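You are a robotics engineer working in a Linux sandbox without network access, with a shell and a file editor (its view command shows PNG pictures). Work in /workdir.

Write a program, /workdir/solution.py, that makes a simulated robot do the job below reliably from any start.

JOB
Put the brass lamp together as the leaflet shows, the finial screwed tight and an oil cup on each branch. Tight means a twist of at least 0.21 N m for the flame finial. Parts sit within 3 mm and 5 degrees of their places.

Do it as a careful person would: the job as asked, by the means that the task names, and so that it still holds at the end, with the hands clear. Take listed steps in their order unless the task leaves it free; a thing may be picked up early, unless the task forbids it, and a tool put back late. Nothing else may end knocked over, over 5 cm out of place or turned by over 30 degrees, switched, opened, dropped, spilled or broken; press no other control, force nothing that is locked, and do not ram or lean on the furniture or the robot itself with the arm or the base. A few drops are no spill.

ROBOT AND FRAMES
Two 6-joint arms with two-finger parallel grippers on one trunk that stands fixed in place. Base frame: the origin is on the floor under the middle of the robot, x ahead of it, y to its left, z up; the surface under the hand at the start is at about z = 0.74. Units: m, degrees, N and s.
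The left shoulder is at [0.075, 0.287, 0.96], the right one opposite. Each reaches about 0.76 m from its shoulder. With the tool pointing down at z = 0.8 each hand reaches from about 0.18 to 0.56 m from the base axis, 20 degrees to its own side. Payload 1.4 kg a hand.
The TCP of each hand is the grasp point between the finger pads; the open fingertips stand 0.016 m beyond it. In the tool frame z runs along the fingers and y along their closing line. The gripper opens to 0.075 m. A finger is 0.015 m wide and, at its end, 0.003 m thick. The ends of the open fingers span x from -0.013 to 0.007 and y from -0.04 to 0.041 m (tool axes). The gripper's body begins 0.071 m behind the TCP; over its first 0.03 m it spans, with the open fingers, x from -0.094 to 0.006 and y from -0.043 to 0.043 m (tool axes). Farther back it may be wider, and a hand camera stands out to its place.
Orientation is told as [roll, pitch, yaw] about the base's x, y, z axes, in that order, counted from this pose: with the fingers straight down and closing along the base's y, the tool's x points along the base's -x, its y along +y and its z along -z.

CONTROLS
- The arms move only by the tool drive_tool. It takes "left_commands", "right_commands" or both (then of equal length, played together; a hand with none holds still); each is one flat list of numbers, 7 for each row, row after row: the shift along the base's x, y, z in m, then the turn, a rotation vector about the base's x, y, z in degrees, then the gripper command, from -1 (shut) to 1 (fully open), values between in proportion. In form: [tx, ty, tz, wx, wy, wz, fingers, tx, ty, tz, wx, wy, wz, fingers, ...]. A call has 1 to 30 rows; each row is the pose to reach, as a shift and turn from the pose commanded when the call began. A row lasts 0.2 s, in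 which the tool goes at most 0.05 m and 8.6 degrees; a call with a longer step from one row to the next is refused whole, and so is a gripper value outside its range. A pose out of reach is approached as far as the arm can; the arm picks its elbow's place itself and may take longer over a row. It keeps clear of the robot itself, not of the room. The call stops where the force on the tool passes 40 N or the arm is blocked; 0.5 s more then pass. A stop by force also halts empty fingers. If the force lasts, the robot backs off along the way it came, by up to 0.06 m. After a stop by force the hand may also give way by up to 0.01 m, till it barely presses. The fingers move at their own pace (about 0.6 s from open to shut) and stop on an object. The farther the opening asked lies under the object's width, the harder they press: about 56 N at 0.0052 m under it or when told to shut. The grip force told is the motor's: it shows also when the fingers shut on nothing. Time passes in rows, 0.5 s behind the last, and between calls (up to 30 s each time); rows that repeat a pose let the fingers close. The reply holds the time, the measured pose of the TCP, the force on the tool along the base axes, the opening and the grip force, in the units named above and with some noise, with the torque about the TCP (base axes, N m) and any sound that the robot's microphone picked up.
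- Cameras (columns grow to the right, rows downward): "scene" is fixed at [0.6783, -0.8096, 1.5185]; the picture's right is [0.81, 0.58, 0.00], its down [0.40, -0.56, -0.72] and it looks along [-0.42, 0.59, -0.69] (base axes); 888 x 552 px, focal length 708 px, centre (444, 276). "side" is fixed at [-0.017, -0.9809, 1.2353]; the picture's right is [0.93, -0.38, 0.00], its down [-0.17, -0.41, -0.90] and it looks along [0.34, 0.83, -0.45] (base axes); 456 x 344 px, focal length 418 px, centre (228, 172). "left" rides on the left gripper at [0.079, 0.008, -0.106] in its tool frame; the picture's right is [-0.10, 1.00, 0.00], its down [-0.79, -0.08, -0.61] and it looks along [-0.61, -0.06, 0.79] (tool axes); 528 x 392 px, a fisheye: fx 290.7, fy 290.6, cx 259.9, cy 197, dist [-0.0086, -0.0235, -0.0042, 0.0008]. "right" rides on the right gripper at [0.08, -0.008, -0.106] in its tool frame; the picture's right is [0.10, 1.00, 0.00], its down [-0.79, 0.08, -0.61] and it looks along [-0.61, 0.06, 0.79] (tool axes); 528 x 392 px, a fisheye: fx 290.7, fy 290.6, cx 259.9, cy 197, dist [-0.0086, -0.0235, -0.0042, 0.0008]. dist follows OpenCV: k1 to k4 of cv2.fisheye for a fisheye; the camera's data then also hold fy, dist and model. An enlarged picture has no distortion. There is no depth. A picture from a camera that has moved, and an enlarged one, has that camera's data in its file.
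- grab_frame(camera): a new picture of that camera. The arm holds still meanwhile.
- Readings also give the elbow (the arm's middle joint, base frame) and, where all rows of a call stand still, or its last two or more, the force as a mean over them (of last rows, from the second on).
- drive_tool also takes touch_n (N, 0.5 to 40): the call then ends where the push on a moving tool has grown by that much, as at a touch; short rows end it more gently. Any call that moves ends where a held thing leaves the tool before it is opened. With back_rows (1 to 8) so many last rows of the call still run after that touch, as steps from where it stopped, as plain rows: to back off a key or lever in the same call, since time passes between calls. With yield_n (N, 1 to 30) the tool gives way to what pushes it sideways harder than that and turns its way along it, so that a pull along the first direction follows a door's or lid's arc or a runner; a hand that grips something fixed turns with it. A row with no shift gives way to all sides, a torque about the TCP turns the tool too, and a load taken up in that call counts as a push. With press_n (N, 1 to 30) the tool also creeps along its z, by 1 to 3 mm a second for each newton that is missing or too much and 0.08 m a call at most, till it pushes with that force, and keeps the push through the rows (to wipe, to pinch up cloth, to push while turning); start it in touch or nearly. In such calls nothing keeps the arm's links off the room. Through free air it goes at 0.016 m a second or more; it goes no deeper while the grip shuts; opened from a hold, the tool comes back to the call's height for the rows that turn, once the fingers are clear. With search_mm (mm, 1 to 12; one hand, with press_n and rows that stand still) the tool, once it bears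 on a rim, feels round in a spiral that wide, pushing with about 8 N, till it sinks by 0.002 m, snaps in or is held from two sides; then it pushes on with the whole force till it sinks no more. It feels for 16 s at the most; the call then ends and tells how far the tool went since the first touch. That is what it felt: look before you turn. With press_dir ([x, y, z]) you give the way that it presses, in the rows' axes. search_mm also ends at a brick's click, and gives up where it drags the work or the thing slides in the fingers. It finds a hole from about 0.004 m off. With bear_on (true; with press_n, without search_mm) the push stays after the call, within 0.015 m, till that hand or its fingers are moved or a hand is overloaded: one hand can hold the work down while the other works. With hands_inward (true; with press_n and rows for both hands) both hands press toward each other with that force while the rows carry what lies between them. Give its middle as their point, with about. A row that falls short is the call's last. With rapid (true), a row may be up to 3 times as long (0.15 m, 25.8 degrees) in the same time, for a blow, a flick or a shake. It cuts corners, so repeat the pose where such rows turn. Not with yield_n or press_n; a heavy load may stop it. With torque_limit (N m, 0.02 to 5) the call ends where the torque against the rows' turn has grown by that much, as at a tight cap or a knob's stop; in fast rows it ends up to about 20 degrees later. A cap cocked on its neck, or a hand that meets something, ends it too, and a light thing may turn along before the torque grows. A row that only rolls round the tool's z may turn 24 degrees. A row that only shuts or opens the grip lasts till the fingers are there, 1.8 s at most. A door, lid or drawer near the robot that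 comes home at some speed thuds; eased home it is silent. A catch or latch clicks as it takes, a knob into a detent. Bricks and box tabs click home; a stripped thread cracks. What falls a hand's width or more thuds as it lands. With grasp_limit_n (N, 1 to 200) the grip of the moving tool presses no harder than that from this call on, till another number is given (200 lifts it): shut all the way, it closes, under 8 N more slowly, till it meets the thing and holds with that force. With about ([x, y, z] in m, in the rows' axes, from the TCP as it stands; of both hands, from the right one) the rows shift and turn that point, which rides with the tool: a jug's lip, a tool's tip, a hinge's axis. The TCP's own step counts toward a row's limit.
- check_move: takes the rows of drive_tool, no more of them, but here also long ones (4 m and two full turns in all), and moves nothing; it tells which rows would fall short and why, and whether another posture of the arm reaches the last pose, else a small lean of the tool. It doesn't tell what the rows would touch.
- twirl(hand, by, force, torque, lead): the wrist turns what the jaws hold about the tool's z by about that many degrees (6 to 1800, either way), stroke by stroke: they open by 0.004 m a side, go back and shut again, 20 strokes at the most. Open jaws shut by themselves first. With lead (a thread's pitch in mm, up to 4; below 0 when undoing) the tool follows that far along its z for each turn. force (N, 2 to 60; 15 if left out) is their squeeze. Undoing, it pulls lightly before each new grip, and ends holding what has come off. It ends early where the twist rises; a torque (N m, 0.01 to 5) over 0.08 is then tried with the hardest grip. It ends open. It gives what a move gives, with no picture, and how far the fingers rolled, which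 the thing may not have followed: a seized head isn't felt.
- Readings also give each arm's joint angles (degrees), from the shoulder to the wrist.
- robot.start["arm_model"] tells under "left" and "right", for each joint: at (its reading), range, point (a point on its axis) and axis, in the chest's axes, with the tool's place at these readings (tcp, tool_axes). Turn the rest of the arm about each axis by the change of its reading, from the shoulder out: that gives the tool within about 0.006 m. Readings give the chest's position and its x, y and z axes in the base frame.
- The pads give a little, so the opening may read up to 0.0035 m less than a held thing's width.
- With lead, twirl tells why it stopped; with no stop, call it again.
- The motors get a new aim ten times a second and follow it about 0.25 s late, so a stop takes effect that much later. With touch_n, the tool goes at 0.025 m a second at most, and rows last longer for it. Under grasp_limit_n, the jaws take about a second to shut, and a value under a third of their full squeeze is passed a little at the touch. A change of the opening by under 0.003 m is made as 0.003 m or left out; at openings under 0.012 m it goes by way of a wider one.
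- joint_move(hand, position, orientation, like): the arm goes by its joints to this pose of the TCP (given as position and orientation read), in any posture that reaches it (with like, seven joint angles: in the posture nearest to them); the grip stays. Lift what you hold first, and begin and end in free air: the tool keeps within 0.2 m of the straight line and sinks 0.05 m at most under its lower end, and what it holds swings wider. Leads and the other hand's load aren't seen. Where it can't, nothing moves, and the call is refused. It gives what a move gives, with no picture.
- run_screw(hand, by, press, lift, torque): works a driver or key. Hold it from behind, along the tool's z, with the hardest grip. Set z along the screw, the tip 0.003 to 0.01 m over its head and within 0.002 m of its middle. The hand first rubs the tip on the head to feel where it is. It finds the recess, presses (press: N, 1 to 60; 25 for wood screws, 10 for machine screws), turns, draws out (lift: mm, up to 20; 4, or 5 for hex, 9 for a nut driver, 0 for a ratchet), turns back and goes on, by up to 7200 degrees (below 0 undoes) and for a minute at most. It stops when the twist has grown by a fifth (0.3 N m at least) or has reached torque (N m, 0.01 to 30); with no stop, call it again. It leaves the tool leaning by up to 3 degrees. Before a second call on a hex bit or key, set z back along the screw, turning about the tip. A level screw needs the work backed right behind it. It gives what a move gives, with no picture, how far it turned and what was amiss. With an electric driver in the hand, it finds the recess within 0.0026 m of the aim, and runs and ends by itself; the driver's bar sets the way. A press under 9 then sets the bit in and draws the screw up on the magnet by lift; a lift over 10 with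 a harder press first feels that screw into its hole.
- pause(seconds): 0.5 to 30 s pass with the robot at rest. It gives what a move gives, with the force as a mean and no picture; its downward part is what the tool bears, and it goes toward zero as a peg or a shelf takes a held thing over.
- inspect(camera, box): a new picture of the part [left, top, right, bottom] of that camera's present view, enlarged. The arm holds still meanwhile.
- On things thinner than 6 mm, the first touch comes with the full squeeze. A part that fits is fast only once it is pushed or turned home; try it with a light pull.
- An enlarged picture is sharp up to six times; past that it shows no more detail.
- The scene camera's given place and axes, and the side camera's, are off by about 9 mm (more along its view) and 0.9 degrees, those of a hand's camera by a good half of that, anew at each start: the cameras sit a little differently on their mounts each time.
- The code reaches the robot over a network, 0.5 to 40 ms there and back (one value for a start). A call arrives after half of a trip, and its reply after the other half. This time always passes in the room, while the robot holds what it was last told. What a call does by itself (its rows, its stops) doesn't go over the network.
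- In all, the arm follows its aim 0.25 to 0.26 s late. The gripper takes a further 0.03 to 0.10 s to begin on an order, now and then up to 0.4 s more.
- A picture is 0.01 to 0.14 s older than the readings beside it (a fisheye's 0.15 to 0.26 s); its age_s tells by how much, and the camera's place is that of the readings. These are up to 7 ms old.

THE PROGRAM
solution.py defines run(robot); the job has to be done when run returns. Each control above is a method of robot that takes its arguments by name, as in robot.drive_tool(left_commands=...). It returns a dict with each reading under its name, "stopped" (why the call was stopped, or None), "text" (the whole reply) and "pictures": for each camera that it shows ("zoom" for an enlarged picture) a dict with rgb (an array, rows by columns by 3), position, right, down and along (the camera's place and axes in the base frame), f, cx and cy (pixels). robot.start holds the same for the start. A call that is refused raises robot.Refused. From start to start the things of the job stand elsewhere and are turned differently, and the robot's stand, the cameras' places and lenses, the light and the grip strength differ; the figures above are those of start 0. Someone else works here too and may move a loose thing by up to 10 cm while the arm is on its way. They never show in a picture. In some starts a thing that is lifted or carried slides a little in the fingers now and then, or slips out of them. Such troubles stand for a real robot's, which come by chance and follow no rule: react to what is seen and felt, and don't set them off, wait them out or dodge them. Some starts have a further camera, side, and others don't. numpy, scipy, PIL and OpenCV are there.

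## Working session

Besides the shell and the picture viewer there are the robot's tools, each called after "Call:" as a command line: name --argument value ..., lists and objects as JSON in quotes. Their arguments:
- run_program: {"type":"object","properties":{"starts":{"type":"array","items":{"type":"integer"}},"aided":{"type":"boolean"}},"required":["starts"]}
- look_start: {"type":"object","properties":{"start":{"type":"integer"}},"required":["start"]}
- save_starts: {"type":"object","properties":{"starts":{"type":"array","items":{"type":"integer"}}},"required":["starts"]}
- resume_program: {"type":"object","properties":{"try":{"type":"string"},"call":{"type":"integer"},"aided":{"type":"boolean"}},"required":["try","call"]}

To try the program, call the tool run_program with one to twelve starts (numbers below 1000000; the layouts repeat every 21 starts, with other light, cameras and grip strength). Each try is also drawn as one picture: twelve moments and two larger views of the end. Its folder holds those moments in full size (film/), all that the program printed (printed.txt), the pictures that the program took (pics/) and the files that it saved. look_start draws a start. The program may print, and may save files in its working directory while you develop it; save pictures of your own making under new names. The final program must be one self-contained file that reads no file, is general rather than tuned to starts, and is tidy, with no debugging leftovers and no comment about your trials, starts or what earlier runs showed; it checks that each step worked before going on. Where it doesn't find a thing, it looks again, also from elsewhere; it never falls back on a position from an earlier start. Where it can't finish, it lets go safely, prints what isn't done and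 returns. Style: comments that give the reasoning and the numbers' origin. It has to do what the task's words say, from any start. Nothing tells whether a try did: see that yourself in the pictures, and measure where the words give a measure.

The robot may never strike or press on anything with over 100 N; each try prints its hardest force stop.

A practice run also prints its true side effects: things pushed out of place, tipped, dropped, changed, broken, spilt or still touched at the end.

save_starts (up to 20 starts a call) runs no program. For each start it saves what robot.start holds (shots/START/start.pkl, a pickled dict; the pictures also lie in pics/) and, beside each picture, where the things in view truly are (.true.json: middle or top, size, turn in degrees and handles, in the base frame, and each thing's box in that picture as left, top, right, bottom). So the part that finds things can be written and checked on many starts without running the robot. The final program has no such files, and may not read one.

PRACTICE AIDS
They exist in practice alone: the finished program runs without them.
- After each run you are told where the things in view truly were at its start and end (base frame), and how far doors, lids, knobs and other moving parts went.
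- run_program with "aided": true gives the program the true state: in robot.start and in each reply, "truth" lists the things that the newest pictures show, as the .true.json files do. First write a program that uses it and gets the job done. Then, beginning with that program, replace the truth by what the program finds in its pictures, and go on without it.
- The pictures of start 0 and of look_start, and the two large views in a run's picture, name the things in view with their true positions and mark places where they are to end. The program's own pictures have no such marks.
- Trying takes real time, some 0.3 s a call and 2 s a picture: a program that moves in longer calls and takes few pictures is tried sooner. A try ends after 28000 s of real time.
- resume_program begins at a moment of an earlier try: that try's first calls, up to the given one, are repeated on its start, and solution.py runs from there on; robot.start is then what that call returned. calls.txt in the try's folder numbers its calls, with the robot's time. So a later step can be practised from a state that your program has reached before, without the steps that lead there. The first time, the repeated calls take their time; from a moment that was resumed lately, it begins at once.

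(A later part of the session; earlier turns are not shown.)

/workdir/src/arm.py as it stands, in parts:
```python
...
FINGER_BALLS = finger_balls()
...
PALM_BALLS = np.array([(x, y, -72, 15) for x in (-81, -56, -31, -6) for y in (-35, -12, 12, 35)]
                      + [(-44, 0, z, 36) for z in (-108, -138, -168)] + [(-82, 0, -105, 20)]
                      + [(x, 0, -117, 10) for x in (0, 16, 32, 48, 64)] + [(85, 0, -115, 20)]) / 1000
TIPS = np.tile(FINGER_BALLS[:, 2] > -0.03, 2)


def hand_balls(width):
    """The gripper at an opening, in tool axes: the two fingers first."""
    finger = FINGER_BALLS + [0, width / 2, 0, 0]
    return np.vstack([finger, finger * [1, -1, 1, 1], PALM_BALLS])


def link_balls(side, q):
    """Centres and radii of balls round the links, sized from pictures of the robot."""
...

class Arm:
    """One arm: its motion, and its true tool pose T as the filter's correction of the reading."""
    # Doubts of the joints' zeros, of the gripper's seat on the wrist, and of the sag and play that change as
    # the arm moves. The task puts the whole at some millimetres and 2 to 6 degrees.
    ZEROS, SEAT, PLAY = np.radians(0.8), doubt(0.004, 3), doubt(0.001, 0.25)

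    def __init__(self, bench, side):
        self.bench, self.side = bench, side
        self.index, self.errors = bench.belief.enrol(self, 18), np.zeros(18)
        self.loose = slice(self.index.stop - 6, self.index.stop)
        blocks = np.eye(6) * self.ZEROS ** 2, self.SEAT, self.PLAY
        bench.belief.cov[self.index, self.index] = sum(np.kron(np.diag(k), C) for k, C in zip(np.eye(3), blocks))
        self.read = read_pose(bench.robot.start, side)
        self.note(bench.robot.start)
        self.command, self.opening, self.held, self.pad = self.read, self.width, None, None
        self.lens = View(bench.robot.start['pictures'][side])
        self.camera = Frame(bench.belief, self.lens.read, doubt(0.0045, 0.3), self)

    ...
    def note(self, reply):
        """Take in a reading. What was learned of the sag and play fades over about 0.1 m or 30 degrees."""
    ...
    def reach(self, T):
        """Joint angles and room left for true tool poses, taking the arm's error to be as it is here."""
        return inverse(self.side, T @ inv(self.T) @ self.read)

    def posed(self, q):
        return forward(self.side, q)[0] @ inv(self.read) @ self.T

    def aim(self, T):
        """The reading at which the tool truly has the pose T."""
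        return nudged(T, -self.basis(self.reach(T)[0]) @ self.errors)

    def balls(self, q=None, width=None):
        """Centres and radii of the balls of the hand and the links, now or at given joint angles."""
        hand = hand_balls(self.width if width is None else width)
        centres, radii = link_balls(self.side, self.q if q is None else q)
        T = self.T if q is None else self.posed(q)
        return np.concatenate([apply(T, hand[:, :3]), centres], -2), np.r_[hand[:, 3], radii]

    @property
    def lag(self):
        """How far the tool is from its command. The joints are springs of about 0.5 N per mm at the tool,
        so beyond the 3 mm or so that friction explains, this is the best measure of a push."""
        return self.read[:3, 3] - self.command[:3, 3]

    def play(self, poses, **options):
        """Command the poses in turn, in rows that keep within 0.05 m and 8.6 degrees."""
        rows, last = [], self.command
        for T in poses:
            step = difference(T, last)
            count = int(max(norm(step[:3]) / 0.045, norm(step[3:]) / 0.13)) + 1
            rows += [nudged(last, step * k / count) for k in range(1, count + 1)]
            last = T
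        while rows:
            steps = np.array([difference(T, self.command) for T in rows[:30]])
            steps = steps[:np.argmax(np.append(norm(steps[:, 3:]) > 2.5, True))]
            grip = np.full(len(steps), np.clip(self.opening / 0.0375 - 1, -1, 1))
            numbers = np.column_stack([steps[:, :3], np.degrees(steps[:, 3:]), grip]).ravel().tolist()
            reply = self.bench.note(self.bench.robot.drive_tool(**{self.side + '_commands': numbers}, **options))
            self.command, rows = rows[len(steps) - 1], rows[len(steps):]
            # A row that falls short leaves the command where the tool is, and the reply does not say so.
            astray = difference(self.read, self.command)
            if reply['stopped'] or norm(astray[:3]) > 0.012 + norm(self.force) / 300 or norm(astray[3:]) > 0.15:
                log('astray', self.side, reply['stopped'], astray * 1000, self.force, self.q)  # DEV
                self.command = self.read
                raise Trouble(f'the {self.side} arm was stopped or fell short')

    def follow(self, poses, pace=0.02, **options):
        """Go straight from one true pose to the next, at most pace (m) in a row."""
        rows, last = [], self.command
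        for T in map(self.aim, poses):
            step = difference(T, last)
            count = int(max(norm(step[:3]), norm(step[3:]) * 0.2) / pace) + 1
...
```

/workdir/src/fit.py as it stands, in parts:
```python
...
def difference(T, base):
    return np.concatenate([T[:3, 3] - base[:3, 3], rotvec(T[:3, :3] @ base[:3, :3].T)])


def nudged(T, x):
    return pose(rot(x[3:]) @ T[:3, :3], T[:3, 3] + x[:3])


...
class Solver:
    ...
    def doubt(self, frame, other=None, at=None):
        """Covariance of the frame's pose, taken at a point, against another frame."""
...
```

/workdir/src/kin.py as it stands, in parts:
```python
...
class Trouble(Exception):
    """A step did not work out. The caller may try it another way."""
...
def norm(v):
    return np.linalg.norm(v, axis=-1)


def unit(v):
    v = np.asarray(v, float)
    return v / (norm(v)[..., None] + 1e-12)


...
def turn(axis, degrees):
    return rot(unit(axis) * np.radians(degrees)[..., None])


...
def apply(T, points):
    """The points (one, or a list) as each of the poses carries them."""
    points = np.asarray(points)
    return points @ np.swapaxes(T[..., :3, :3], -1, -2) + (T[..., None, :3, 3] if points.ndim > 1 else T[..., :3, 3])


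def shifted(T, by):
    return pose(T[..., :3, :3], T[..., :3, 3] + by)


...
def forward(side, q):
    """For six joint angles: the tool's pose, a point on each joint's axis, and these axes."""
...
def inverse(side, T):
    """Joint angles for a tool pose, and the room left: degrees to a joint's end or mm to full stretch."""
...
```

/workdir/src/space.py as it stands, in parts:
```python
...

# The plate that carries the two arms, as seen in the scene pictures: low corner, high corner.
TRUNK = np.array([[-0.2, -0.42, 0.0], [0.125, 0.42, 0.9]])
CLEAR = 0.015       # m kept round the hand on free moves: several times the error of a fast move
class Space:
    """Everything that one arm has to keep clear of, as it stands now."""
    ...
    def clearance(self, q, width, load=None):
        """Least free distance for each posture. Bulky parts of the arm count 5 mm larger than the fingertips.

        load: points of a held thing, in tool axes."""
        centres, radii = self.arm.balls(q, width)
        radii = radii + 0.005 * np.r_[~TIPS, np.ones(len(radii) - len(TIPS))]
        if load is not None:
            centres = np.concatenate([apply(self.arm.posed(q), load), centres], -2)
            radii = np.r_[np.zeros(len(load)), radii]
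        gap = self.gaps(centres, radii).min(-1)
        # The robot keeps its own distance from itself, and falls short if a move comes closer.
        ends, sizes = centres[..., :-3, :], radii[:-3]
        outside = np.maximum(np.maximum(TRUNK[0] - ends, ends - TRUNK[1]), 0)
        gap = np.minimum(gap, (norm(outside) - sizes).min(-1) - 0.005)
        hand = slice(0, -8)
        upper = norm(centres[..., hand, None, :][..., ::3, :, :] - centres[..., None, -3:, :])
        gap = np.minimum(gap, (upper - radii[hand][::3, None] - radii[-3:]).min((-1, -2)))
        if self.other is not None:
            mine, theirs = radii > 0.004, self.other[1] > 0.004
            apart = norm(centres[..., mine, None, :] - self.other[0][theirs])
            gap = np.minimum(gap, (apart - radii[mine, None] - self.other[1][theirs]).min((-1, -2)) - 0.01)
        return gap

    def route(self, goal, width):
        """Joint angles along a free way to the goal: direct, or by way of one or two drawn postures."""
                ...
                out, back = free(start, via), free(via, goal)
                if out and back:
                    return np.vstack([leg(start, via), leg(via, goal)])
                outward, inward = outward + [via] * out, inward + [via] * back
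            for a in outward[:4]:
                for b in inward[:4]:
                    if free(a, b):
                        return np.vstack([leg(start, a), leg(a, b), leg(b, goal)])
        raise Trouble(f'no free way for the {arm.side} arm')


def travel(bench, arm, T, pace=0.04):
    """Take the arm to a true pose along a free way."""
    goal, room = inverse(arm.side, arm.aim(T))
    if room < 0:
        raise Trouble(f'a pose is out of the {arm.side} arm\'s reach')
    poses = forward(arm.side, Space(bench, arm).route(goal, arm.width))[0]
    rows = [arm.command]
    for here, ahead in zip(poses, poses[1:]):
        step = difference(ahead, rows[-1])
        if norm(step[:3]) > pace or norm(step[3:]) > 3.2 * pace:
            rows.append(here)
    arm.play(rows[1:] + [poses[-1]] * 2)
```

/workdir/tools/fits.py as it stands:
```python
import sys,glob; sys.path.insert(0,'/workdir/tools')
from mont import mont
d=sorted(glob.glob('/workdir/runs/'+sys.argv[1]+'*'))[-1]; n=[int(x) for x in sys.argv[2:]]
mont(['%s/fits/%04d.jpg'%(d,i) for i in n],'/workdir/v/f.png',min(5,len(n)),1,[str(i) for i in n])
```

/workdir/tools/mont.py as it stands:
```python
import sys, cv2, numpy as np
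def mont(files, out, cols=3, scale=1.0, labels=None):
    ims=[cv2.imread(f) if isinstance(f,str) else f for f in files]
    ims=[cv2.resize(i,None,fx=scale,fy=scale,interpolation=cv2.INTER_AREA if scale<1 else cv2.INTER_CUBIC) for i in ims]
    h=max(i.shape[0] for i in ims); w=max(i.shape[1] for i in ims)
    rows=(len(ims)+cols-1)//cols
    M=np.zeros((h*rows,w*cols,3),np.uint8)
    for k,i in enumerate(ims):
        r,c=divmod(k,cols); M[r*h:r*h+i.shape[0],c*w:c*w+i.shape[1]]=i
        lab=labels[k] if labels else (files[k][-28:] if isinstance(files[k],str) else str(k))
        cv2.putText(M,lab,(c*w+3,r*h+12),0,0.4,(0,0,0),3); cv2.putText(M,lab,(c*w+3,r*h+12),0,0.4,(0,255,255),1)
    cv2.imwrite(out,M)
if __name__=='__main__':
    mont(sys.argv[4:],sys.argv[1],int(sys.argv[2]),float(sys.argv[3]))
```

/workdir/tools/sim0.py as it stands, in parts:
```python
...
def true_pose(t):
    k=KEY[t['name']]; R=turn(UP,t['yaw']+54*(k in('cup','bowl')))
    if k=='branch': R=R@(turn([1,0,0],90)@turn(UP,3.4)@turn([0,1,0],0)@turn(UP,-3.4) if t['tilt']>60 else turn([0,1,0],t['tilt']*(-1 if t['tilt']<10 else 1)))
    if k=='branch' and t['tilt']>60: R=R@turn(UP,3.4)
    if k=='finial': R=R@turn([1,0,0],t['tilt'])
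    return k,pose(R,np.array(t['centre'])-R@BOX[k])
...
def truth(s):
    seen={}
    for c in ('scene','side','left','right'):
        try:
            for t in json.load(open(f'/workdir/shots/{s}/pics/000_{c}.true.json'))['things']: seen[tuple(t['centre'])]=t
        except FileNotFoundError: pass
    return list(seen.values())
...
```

```bash
cd /workdir; python tools/fits.py 010 32 38 42 44 46 51 55 60 53 62
```

```text
(no output)
```

View /workdir/v/f.png

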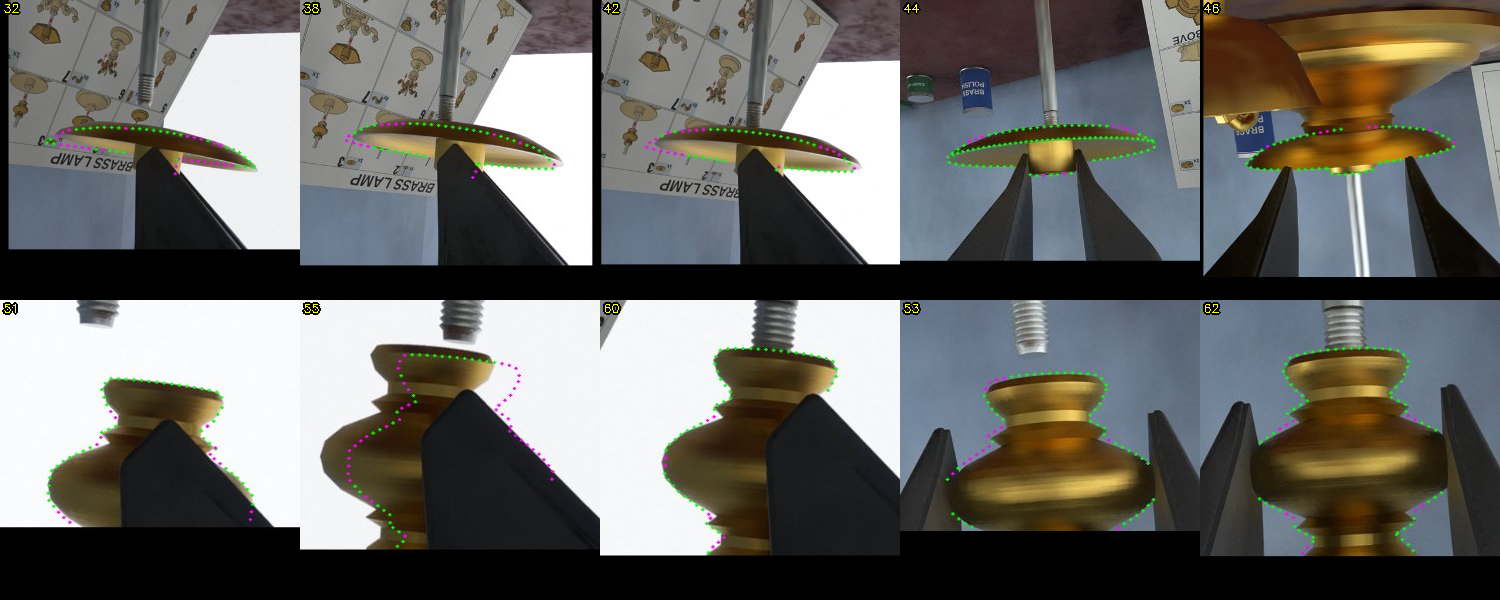

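```bash
cd /workdir
python - <<'EOF'
import re
p='/workdir/src/arm.py'; s=open(p).read()
s=s.replace('''def hand_balls(width):
    """The gripper at an opening, in tool axes: the two fingers first."""
    finger = FINGER_BALLS + [0, width / 2, 0, 0]
    return np.vstack([finger, finger * [1, -1, 1, 1], PALM_BALLS])
''','''SHUT_BALLS = np.vstack([FINGER_BALLS, FINGER_BALLS * [1, -1, 1, 1], PALM_BALLS])
JAW = np.r_[np.repeat([0.5, -0.5], len(FINGER_BALLS)), np.zeros(len(PALM_BALLS))]


def hand_balls(T, width):
    """Centres and radii of the gripper's balls at given poses and openings: the two fingers first."""
    return apply(T, SHUT_BALLS[:, :3]) + (np.asarray(width)[..., None] * JAW)[..., None] * T[..., None, :3, 1], SHUT_BALLS[:, 3]
''').replace("TIPS = np.tile(FINGER_BALLS[:, 2] > -0.03, 2)\n\n\n","TIPS = np.tile(FINGER_BALLS[:, 2] > -0.03, 2)\n")
a=s.index('    def balls(self'); 
s=s[:a]+'''    def balls(self, q=None, width=None):
        """Centres and radii of the balls of the hand and the links, now or at given joint angles."""
        hand = hand_balls(self.T if q is None else self.posed(q), self.width if width is None else width)
        links = link_balls(self.side, self.q if q is None else q)
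        return np.concatenate([hand[0], links[0]], -2), np.r_[hand[1], links[1]]

    def play(self, poses, **options):
        """Command the poses in turn, in rows that keep within 0.05 m and 8.6 degrees, and come to rest:
        the arm trails by 0.25 s, and a picture may be as much older than its readings."""
        rows = between([self.command, *poses], 0.045, 7.5)
        rows += rows[-1:] * 2
        while rows:
            steps = np.array([difference(T, self.command) for T in rows[:30]])
            steps = steps[:np.argmax(np.append(norm(steps[:, 3:]) > 2.5, True))]
            grip = np.full(len(steps), np.clip(self.opening / 0.0375 - 1, -1, 1))
            numbers = np.column_stack([steps[:, :3], np.degrees(steps[:, 3:]), grip]).ravel().tolist()
            reply = self.bench.note(self.bench.robot.drive_tool(**{self.side + '_commands': numbers}, **options))
            self.command, rows = rows[len(steps) - 1], rows[len(steps):]
            # A row that falls short leaves the command where the tool is, and the reply does not say so.
            astray = difference(self.read, self.command)
            if reply['stopped'] or norm(astray[:3]) > 0.018 + norm(self.force) / 300 or norm(astray[3:]) > 0.17:
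                log('astray', self.side, reply['stopped'], astray * 1000, self.force, self.q)  # DEV
                self.command = self.read
                raise Trouble(f'the {self.side} arm was stopped or fell short')

    def steer(self, q, free=True):
        """Go through the postures, each joint aimed ahead by its friction and above by its sag.

        The sag is learned only in free air; in touch, what the tool falls short by tells the push."""
        way = np.clip(np.diff(q, axis=0, prepend=[self.q]) / 0.05, -1, 1)
        aims = q - self.sag + self.FRICTION * way
        self.play(forward(self.side, aims)[0])
        if free:
            behind = self.q - aims[-1]
            trust = (0.9 if len(q) > 4 else 0.5) * (np.abs(way[-1]) == 1)
            self.sag += trust * (behind + self.FRICTION * way[-1] - self.sag)
            self.sag = np.clip(self.sag, behind - 1.2 * self.FRICTION, behind + 1.2 * self.FRICTION)

    def follow(self, poses, pace=0.015, free=True):
        """Go straight from one true pose to the next, at most pace (m) in a row."""
        q, room = inverse(self.side, np.array(between([self.read, *map(self.aim, poses)], pace, 330 * pace)))
        if room.min() < min(-1, room[0]):
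            raise Trouble(f'a pose is out of the {self.side} arm\\'s reach')
        self.steer(q, free)

    def settle(self, T, within, tries=4):
        """Go to a pose close by, and again if the tool is not within so many m of it."""
        for _ in range(tries):
            error = difference(T, self.T)
            if norm(error[:3]) < within and norm(error[3:]) < 0.008 + within * 4:
                return
            self.follow([T])
            log('      settle', difference(T, self.T) * 1000, self.sag * 10)  # DEV

    def grip(self, opening, force=None):
        """Set the opening; with a force, shut on a thing."""
        self.opening = opening
        self.play([self.command], **({'grasp_limit_n': force} if force else {}))
'''
s=s.replace('''    ZEROS, SEAT, PLAY = np.radians(0.8), doubt(0.004, 3), doubt(0.001, 0.25)
''','''    ZEROS, SEAT, PLAY = np.radians(0.8), doubt(0.004, 3), doubt(0.001, 0.25)
    FRICTION = np.array([0.1, 0.35, 0.4, 0.36, 0.26, 0.2])      # degrees: half of each joint's measured backlash
''').replace("self.command, self.opening, self.held, self.pad = self.read, self.width, None, None","self.command, self.opening, self.sag = self.read, self.width, np.zeros(6)\n        self.held = self.pad = None")
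s=s.replace('''class Arm:''','''def between(poses, shift, degrees):
    """The way from the first pose through the others, in steps of at most that shift (m) and turn."""
    rows = []
    for here, ahead in zip(poses, poses[1:]):
        step = difference(ahead, here)
        count = int(max(norm(step[:3]) / shift, np.degrees(norm(step[3:])) / degrees)) + 1
        rows += [nudged(here, step * k / count) for k in range(1, count + 1)]
    return rows


class Arm:''')
open(p,'w').write(s)

p='/workdir/src/space.py'; s=open(p).read()
s=s.replace('''# The plate that carries the two arms, as seen in the scene pictures: low corner, high corner.
TRUNK = np.array([[-0.2, -0.42, 0.0], [0.125, 0.42, 0.9]])''','''# The plate that carries the arms, with the distance that check_move shows the robot to keep from it.
TRUNK = np.array([[-0.2, -0.44, 0.0], [0.162, 0.44, 0.895]])''')
s=s.replace('''        gap = np.minimum(gap, (norm(outside) - sizes).min(-1) - 0.005)''','''        gap = np.minimum(gap, (norm(outside) - sizes).min(-1) + 0.008)''')
a=s.index('def travel')
s=s[:a]+'''    def way_out(self, T, width, length=0.05):
        """The straight way off a tight place that gains room soonest: its end, and the least room on it."""
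        back = -T[:3, 2]
        ways = unit([back, back + 0.4 * UP, back + UP, back + 3 * UP, UP, back * [1, 1, 0]]
                    + [back + 0.4 * sign * T[:3, 0] for sign in (1, -1)])
        steps = length * np.array([0.06, 0.12, 0.2, 0.3, 0.45, 0.7, 1.0])
        poses = shifted(T, ways[:, None] * steps[:, None])
        q, room = self.arm.reach(poses)
        gap = np.where(room > 0, self.clearance(q, width), -1)
        best = np.argmax(4 * gap.min(1) + np.minimum(gap, CLEAR).mean(1))
        return poses[best, -1], gap[best].min()


def travel(bench, arm, T, pace=0.04):
    """Take the arm to a true pose along a free way."""
    goal, room = inverse(arm.side, arm.aim(T))
    if room < 0:
        raise Trouble(f'a pose is out of the {arm.side} arm\\'s reach')
    q = Space(bench, arm).route(goal, arm.width)
    poses, last, rows = forward(arm.side, q)[0], arm.read, []
    for k in range(len(q) - 1):
        step = difference(poses[k + 1], last)
        # Short rows near both ends, where things are close and the arm would cut corners.
        near = min(norm(poses[k, :3, 3] - end[:3, 3]) for end in (arm.read, poses[-1]))
        if max(norm(step[:3]), norm(step[3:]) / 3.2) > min(pace, 0.015 + near / 2):
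            rows, last = rows + [k], poses[k]
    arm.steer(q[rows + [-1]])


def withdraw(bench, arm):
    """Draw the hand straight back out of wherever it is."""
    arm.follow([Space(bench, arm).way_out(arm.T, arm.width)[0]], 0.01, free=False)
'''
s=s.replace("        raise Trouble(f'no free way for the {arm.side} arm')\n\n\n","        raise Trouble(f'no free way for the {arm.side} arm')\n\n")
open(p,'w').write(s)
EOF
cat tools/t8.py; python - <<'EOF'
import sys; sys.path[:0]=['/workdir/src','/workdir/tools']
from sim0 import *
for s in range(21):
    L=[true_pose(t) for t in truth(s)]
    f=[T for k,T in L if k=='foot'][0][:2,3]
    print(s,len(L),(f*1000).round(),'L %.2f R %.2f'%tuple(norm(f-SHOULDER[a][:2]) for a in SIDES),'x %.2f..%.2f y %.2f..%.2f'%(min(T[0,3] for k,T in L),max(T[0,3] for k,T in L),min(T[1,3] for k,T in L),max(T[1,3] for k,T in L)),[int(t['tilt']) for t in truth(s) if 'branch' in t['name'] and 'ring' not in t['name']])
EOF
```

```text
from sim0 import *
for k in PINCHES:
    t=time.time(); g=Grips.of(k); print(k,len(g.T),len(SHAPE[k].skin()),round(time.time()-t,2),end='; ')
print()
for s in range(21):
    b=fake(s); t=time.time(); out=[]
    for th in b.things:
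        if th.kind=='foot': continue
        c=[pick_costs(b,a,th) for a in b.arms]; n=[int(np.isfinite(x).sum()) for x in c]
        if min(x.min() for x in c)>2: out.append('%s(%.2f,%.2f) d%.3f n%s c%.1f'%(th.kind,*th.centre[:2],min(norm((th.centre-SHOULDER[x])[:2]) for x in SIDES),n,min(x.min() for x in c)))
    print(s,len(b.things),round(time.time()-t,1),out)
0 16 [ 293. -113.] L 0.47 R 0.30 x 0.24..0.60 y -0.56..0.32 [90, 90, 21, 90]
1 16 [501.  38.] L 0.51 R 0.56 x 0.36..0.71 y -0.39..0.42 [90, 90, 3, 90]
2 16 [450.  90.] L 0.44 R 0.55 x 0.30..0.73 y -0.28..0.41 [90, 90, 90, 90]
3 16 [ 388. -106.] L 0.52 R 0.38 x 0.26..0.57 y -0.52..0.24 [90, 3, 90, 90]
4 16 [485.  42.] L 0.50 R 0.55 x 0.40..0.71 y -0.42..0.45 [90, 3, 90, 90]
5 16 [528.  65.] L 0.52 R 0.59 x 0.32..0.64 y -0.36..0.49 [90, 3, 21, 90]
6 16 [ 450. -110.] L 0.57 R 0.43 x 0.32..0.66 y -0.51..0.30 [21, 90, 90, 90]
7 16 [451.  46.] L 0.47 R 0.52 x 0.32..0.76 y -0.32..0.49 [90, 90, 90, 90]
8 16 [486. -28.] L 0.54 R 0.51 x 0.35..0.66 y -0.43..0.37 [90, 90, 4, 3]
9 16 [ 350. -110.] L 0.50 R 0.35 x 0.22..0.56 y -0.57..0.33 [90, 3, 90, 90]
10 16 [499. -44.] L 0.56 R 0.51 x 0.36..0.64 y -0.52..0.37 [90, 90, 3, 90]
11 16 [456.  33.] L 0.48 R 0.52 x 0.30..0.68 y -0.35..0.44 [90, 90, 90, 90]
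12 16 [451.  13.] L 0.49 R 0.50 x 0.31..0.70 y -0.44..0.40 [3, 90, 90, 90]
13 16 [489. -42.] L 0.55 R 0.50 x 0.36..0.69 y -0.51..0.28 [90, 2, 90, 21]
14 16 [450. -10.] L 0.50 R 0.49 x 0.32..0.71 y -0.41..0.40 [90, 90, 90, 90]
15 16 [450.  90.] L 0.44 R 0.55 x 0.32..0.71 y -0.28..0.57 [90, 90, 90, 90]
16 16 [ 450. -110.] L 0.57 R 0.43 x 0.33..0.66 y -0.57..0.22 [90, 90, 90, 90]
17 16 [526.   9.] L 0.55 R 0.56 x 0.35..0.67 y -0.41..0.43 [90, 21, 90, 90]
18 16 [497.  46.] L 0.51 R 0.56 x 0.35..0.73 y -0.34..0.45 [21, 90, 21, 90]
19 16 [ 450. -290.] L 0.71 R 0.39 x 0.29..0.62 y -0.71..0.13 [90, 90, 90, 21]
20 16 [478. -52.] L 0.55 R 0.49 x 0.38..0.76 y -0.55..0.42 [90, 90, 4, 90]
```

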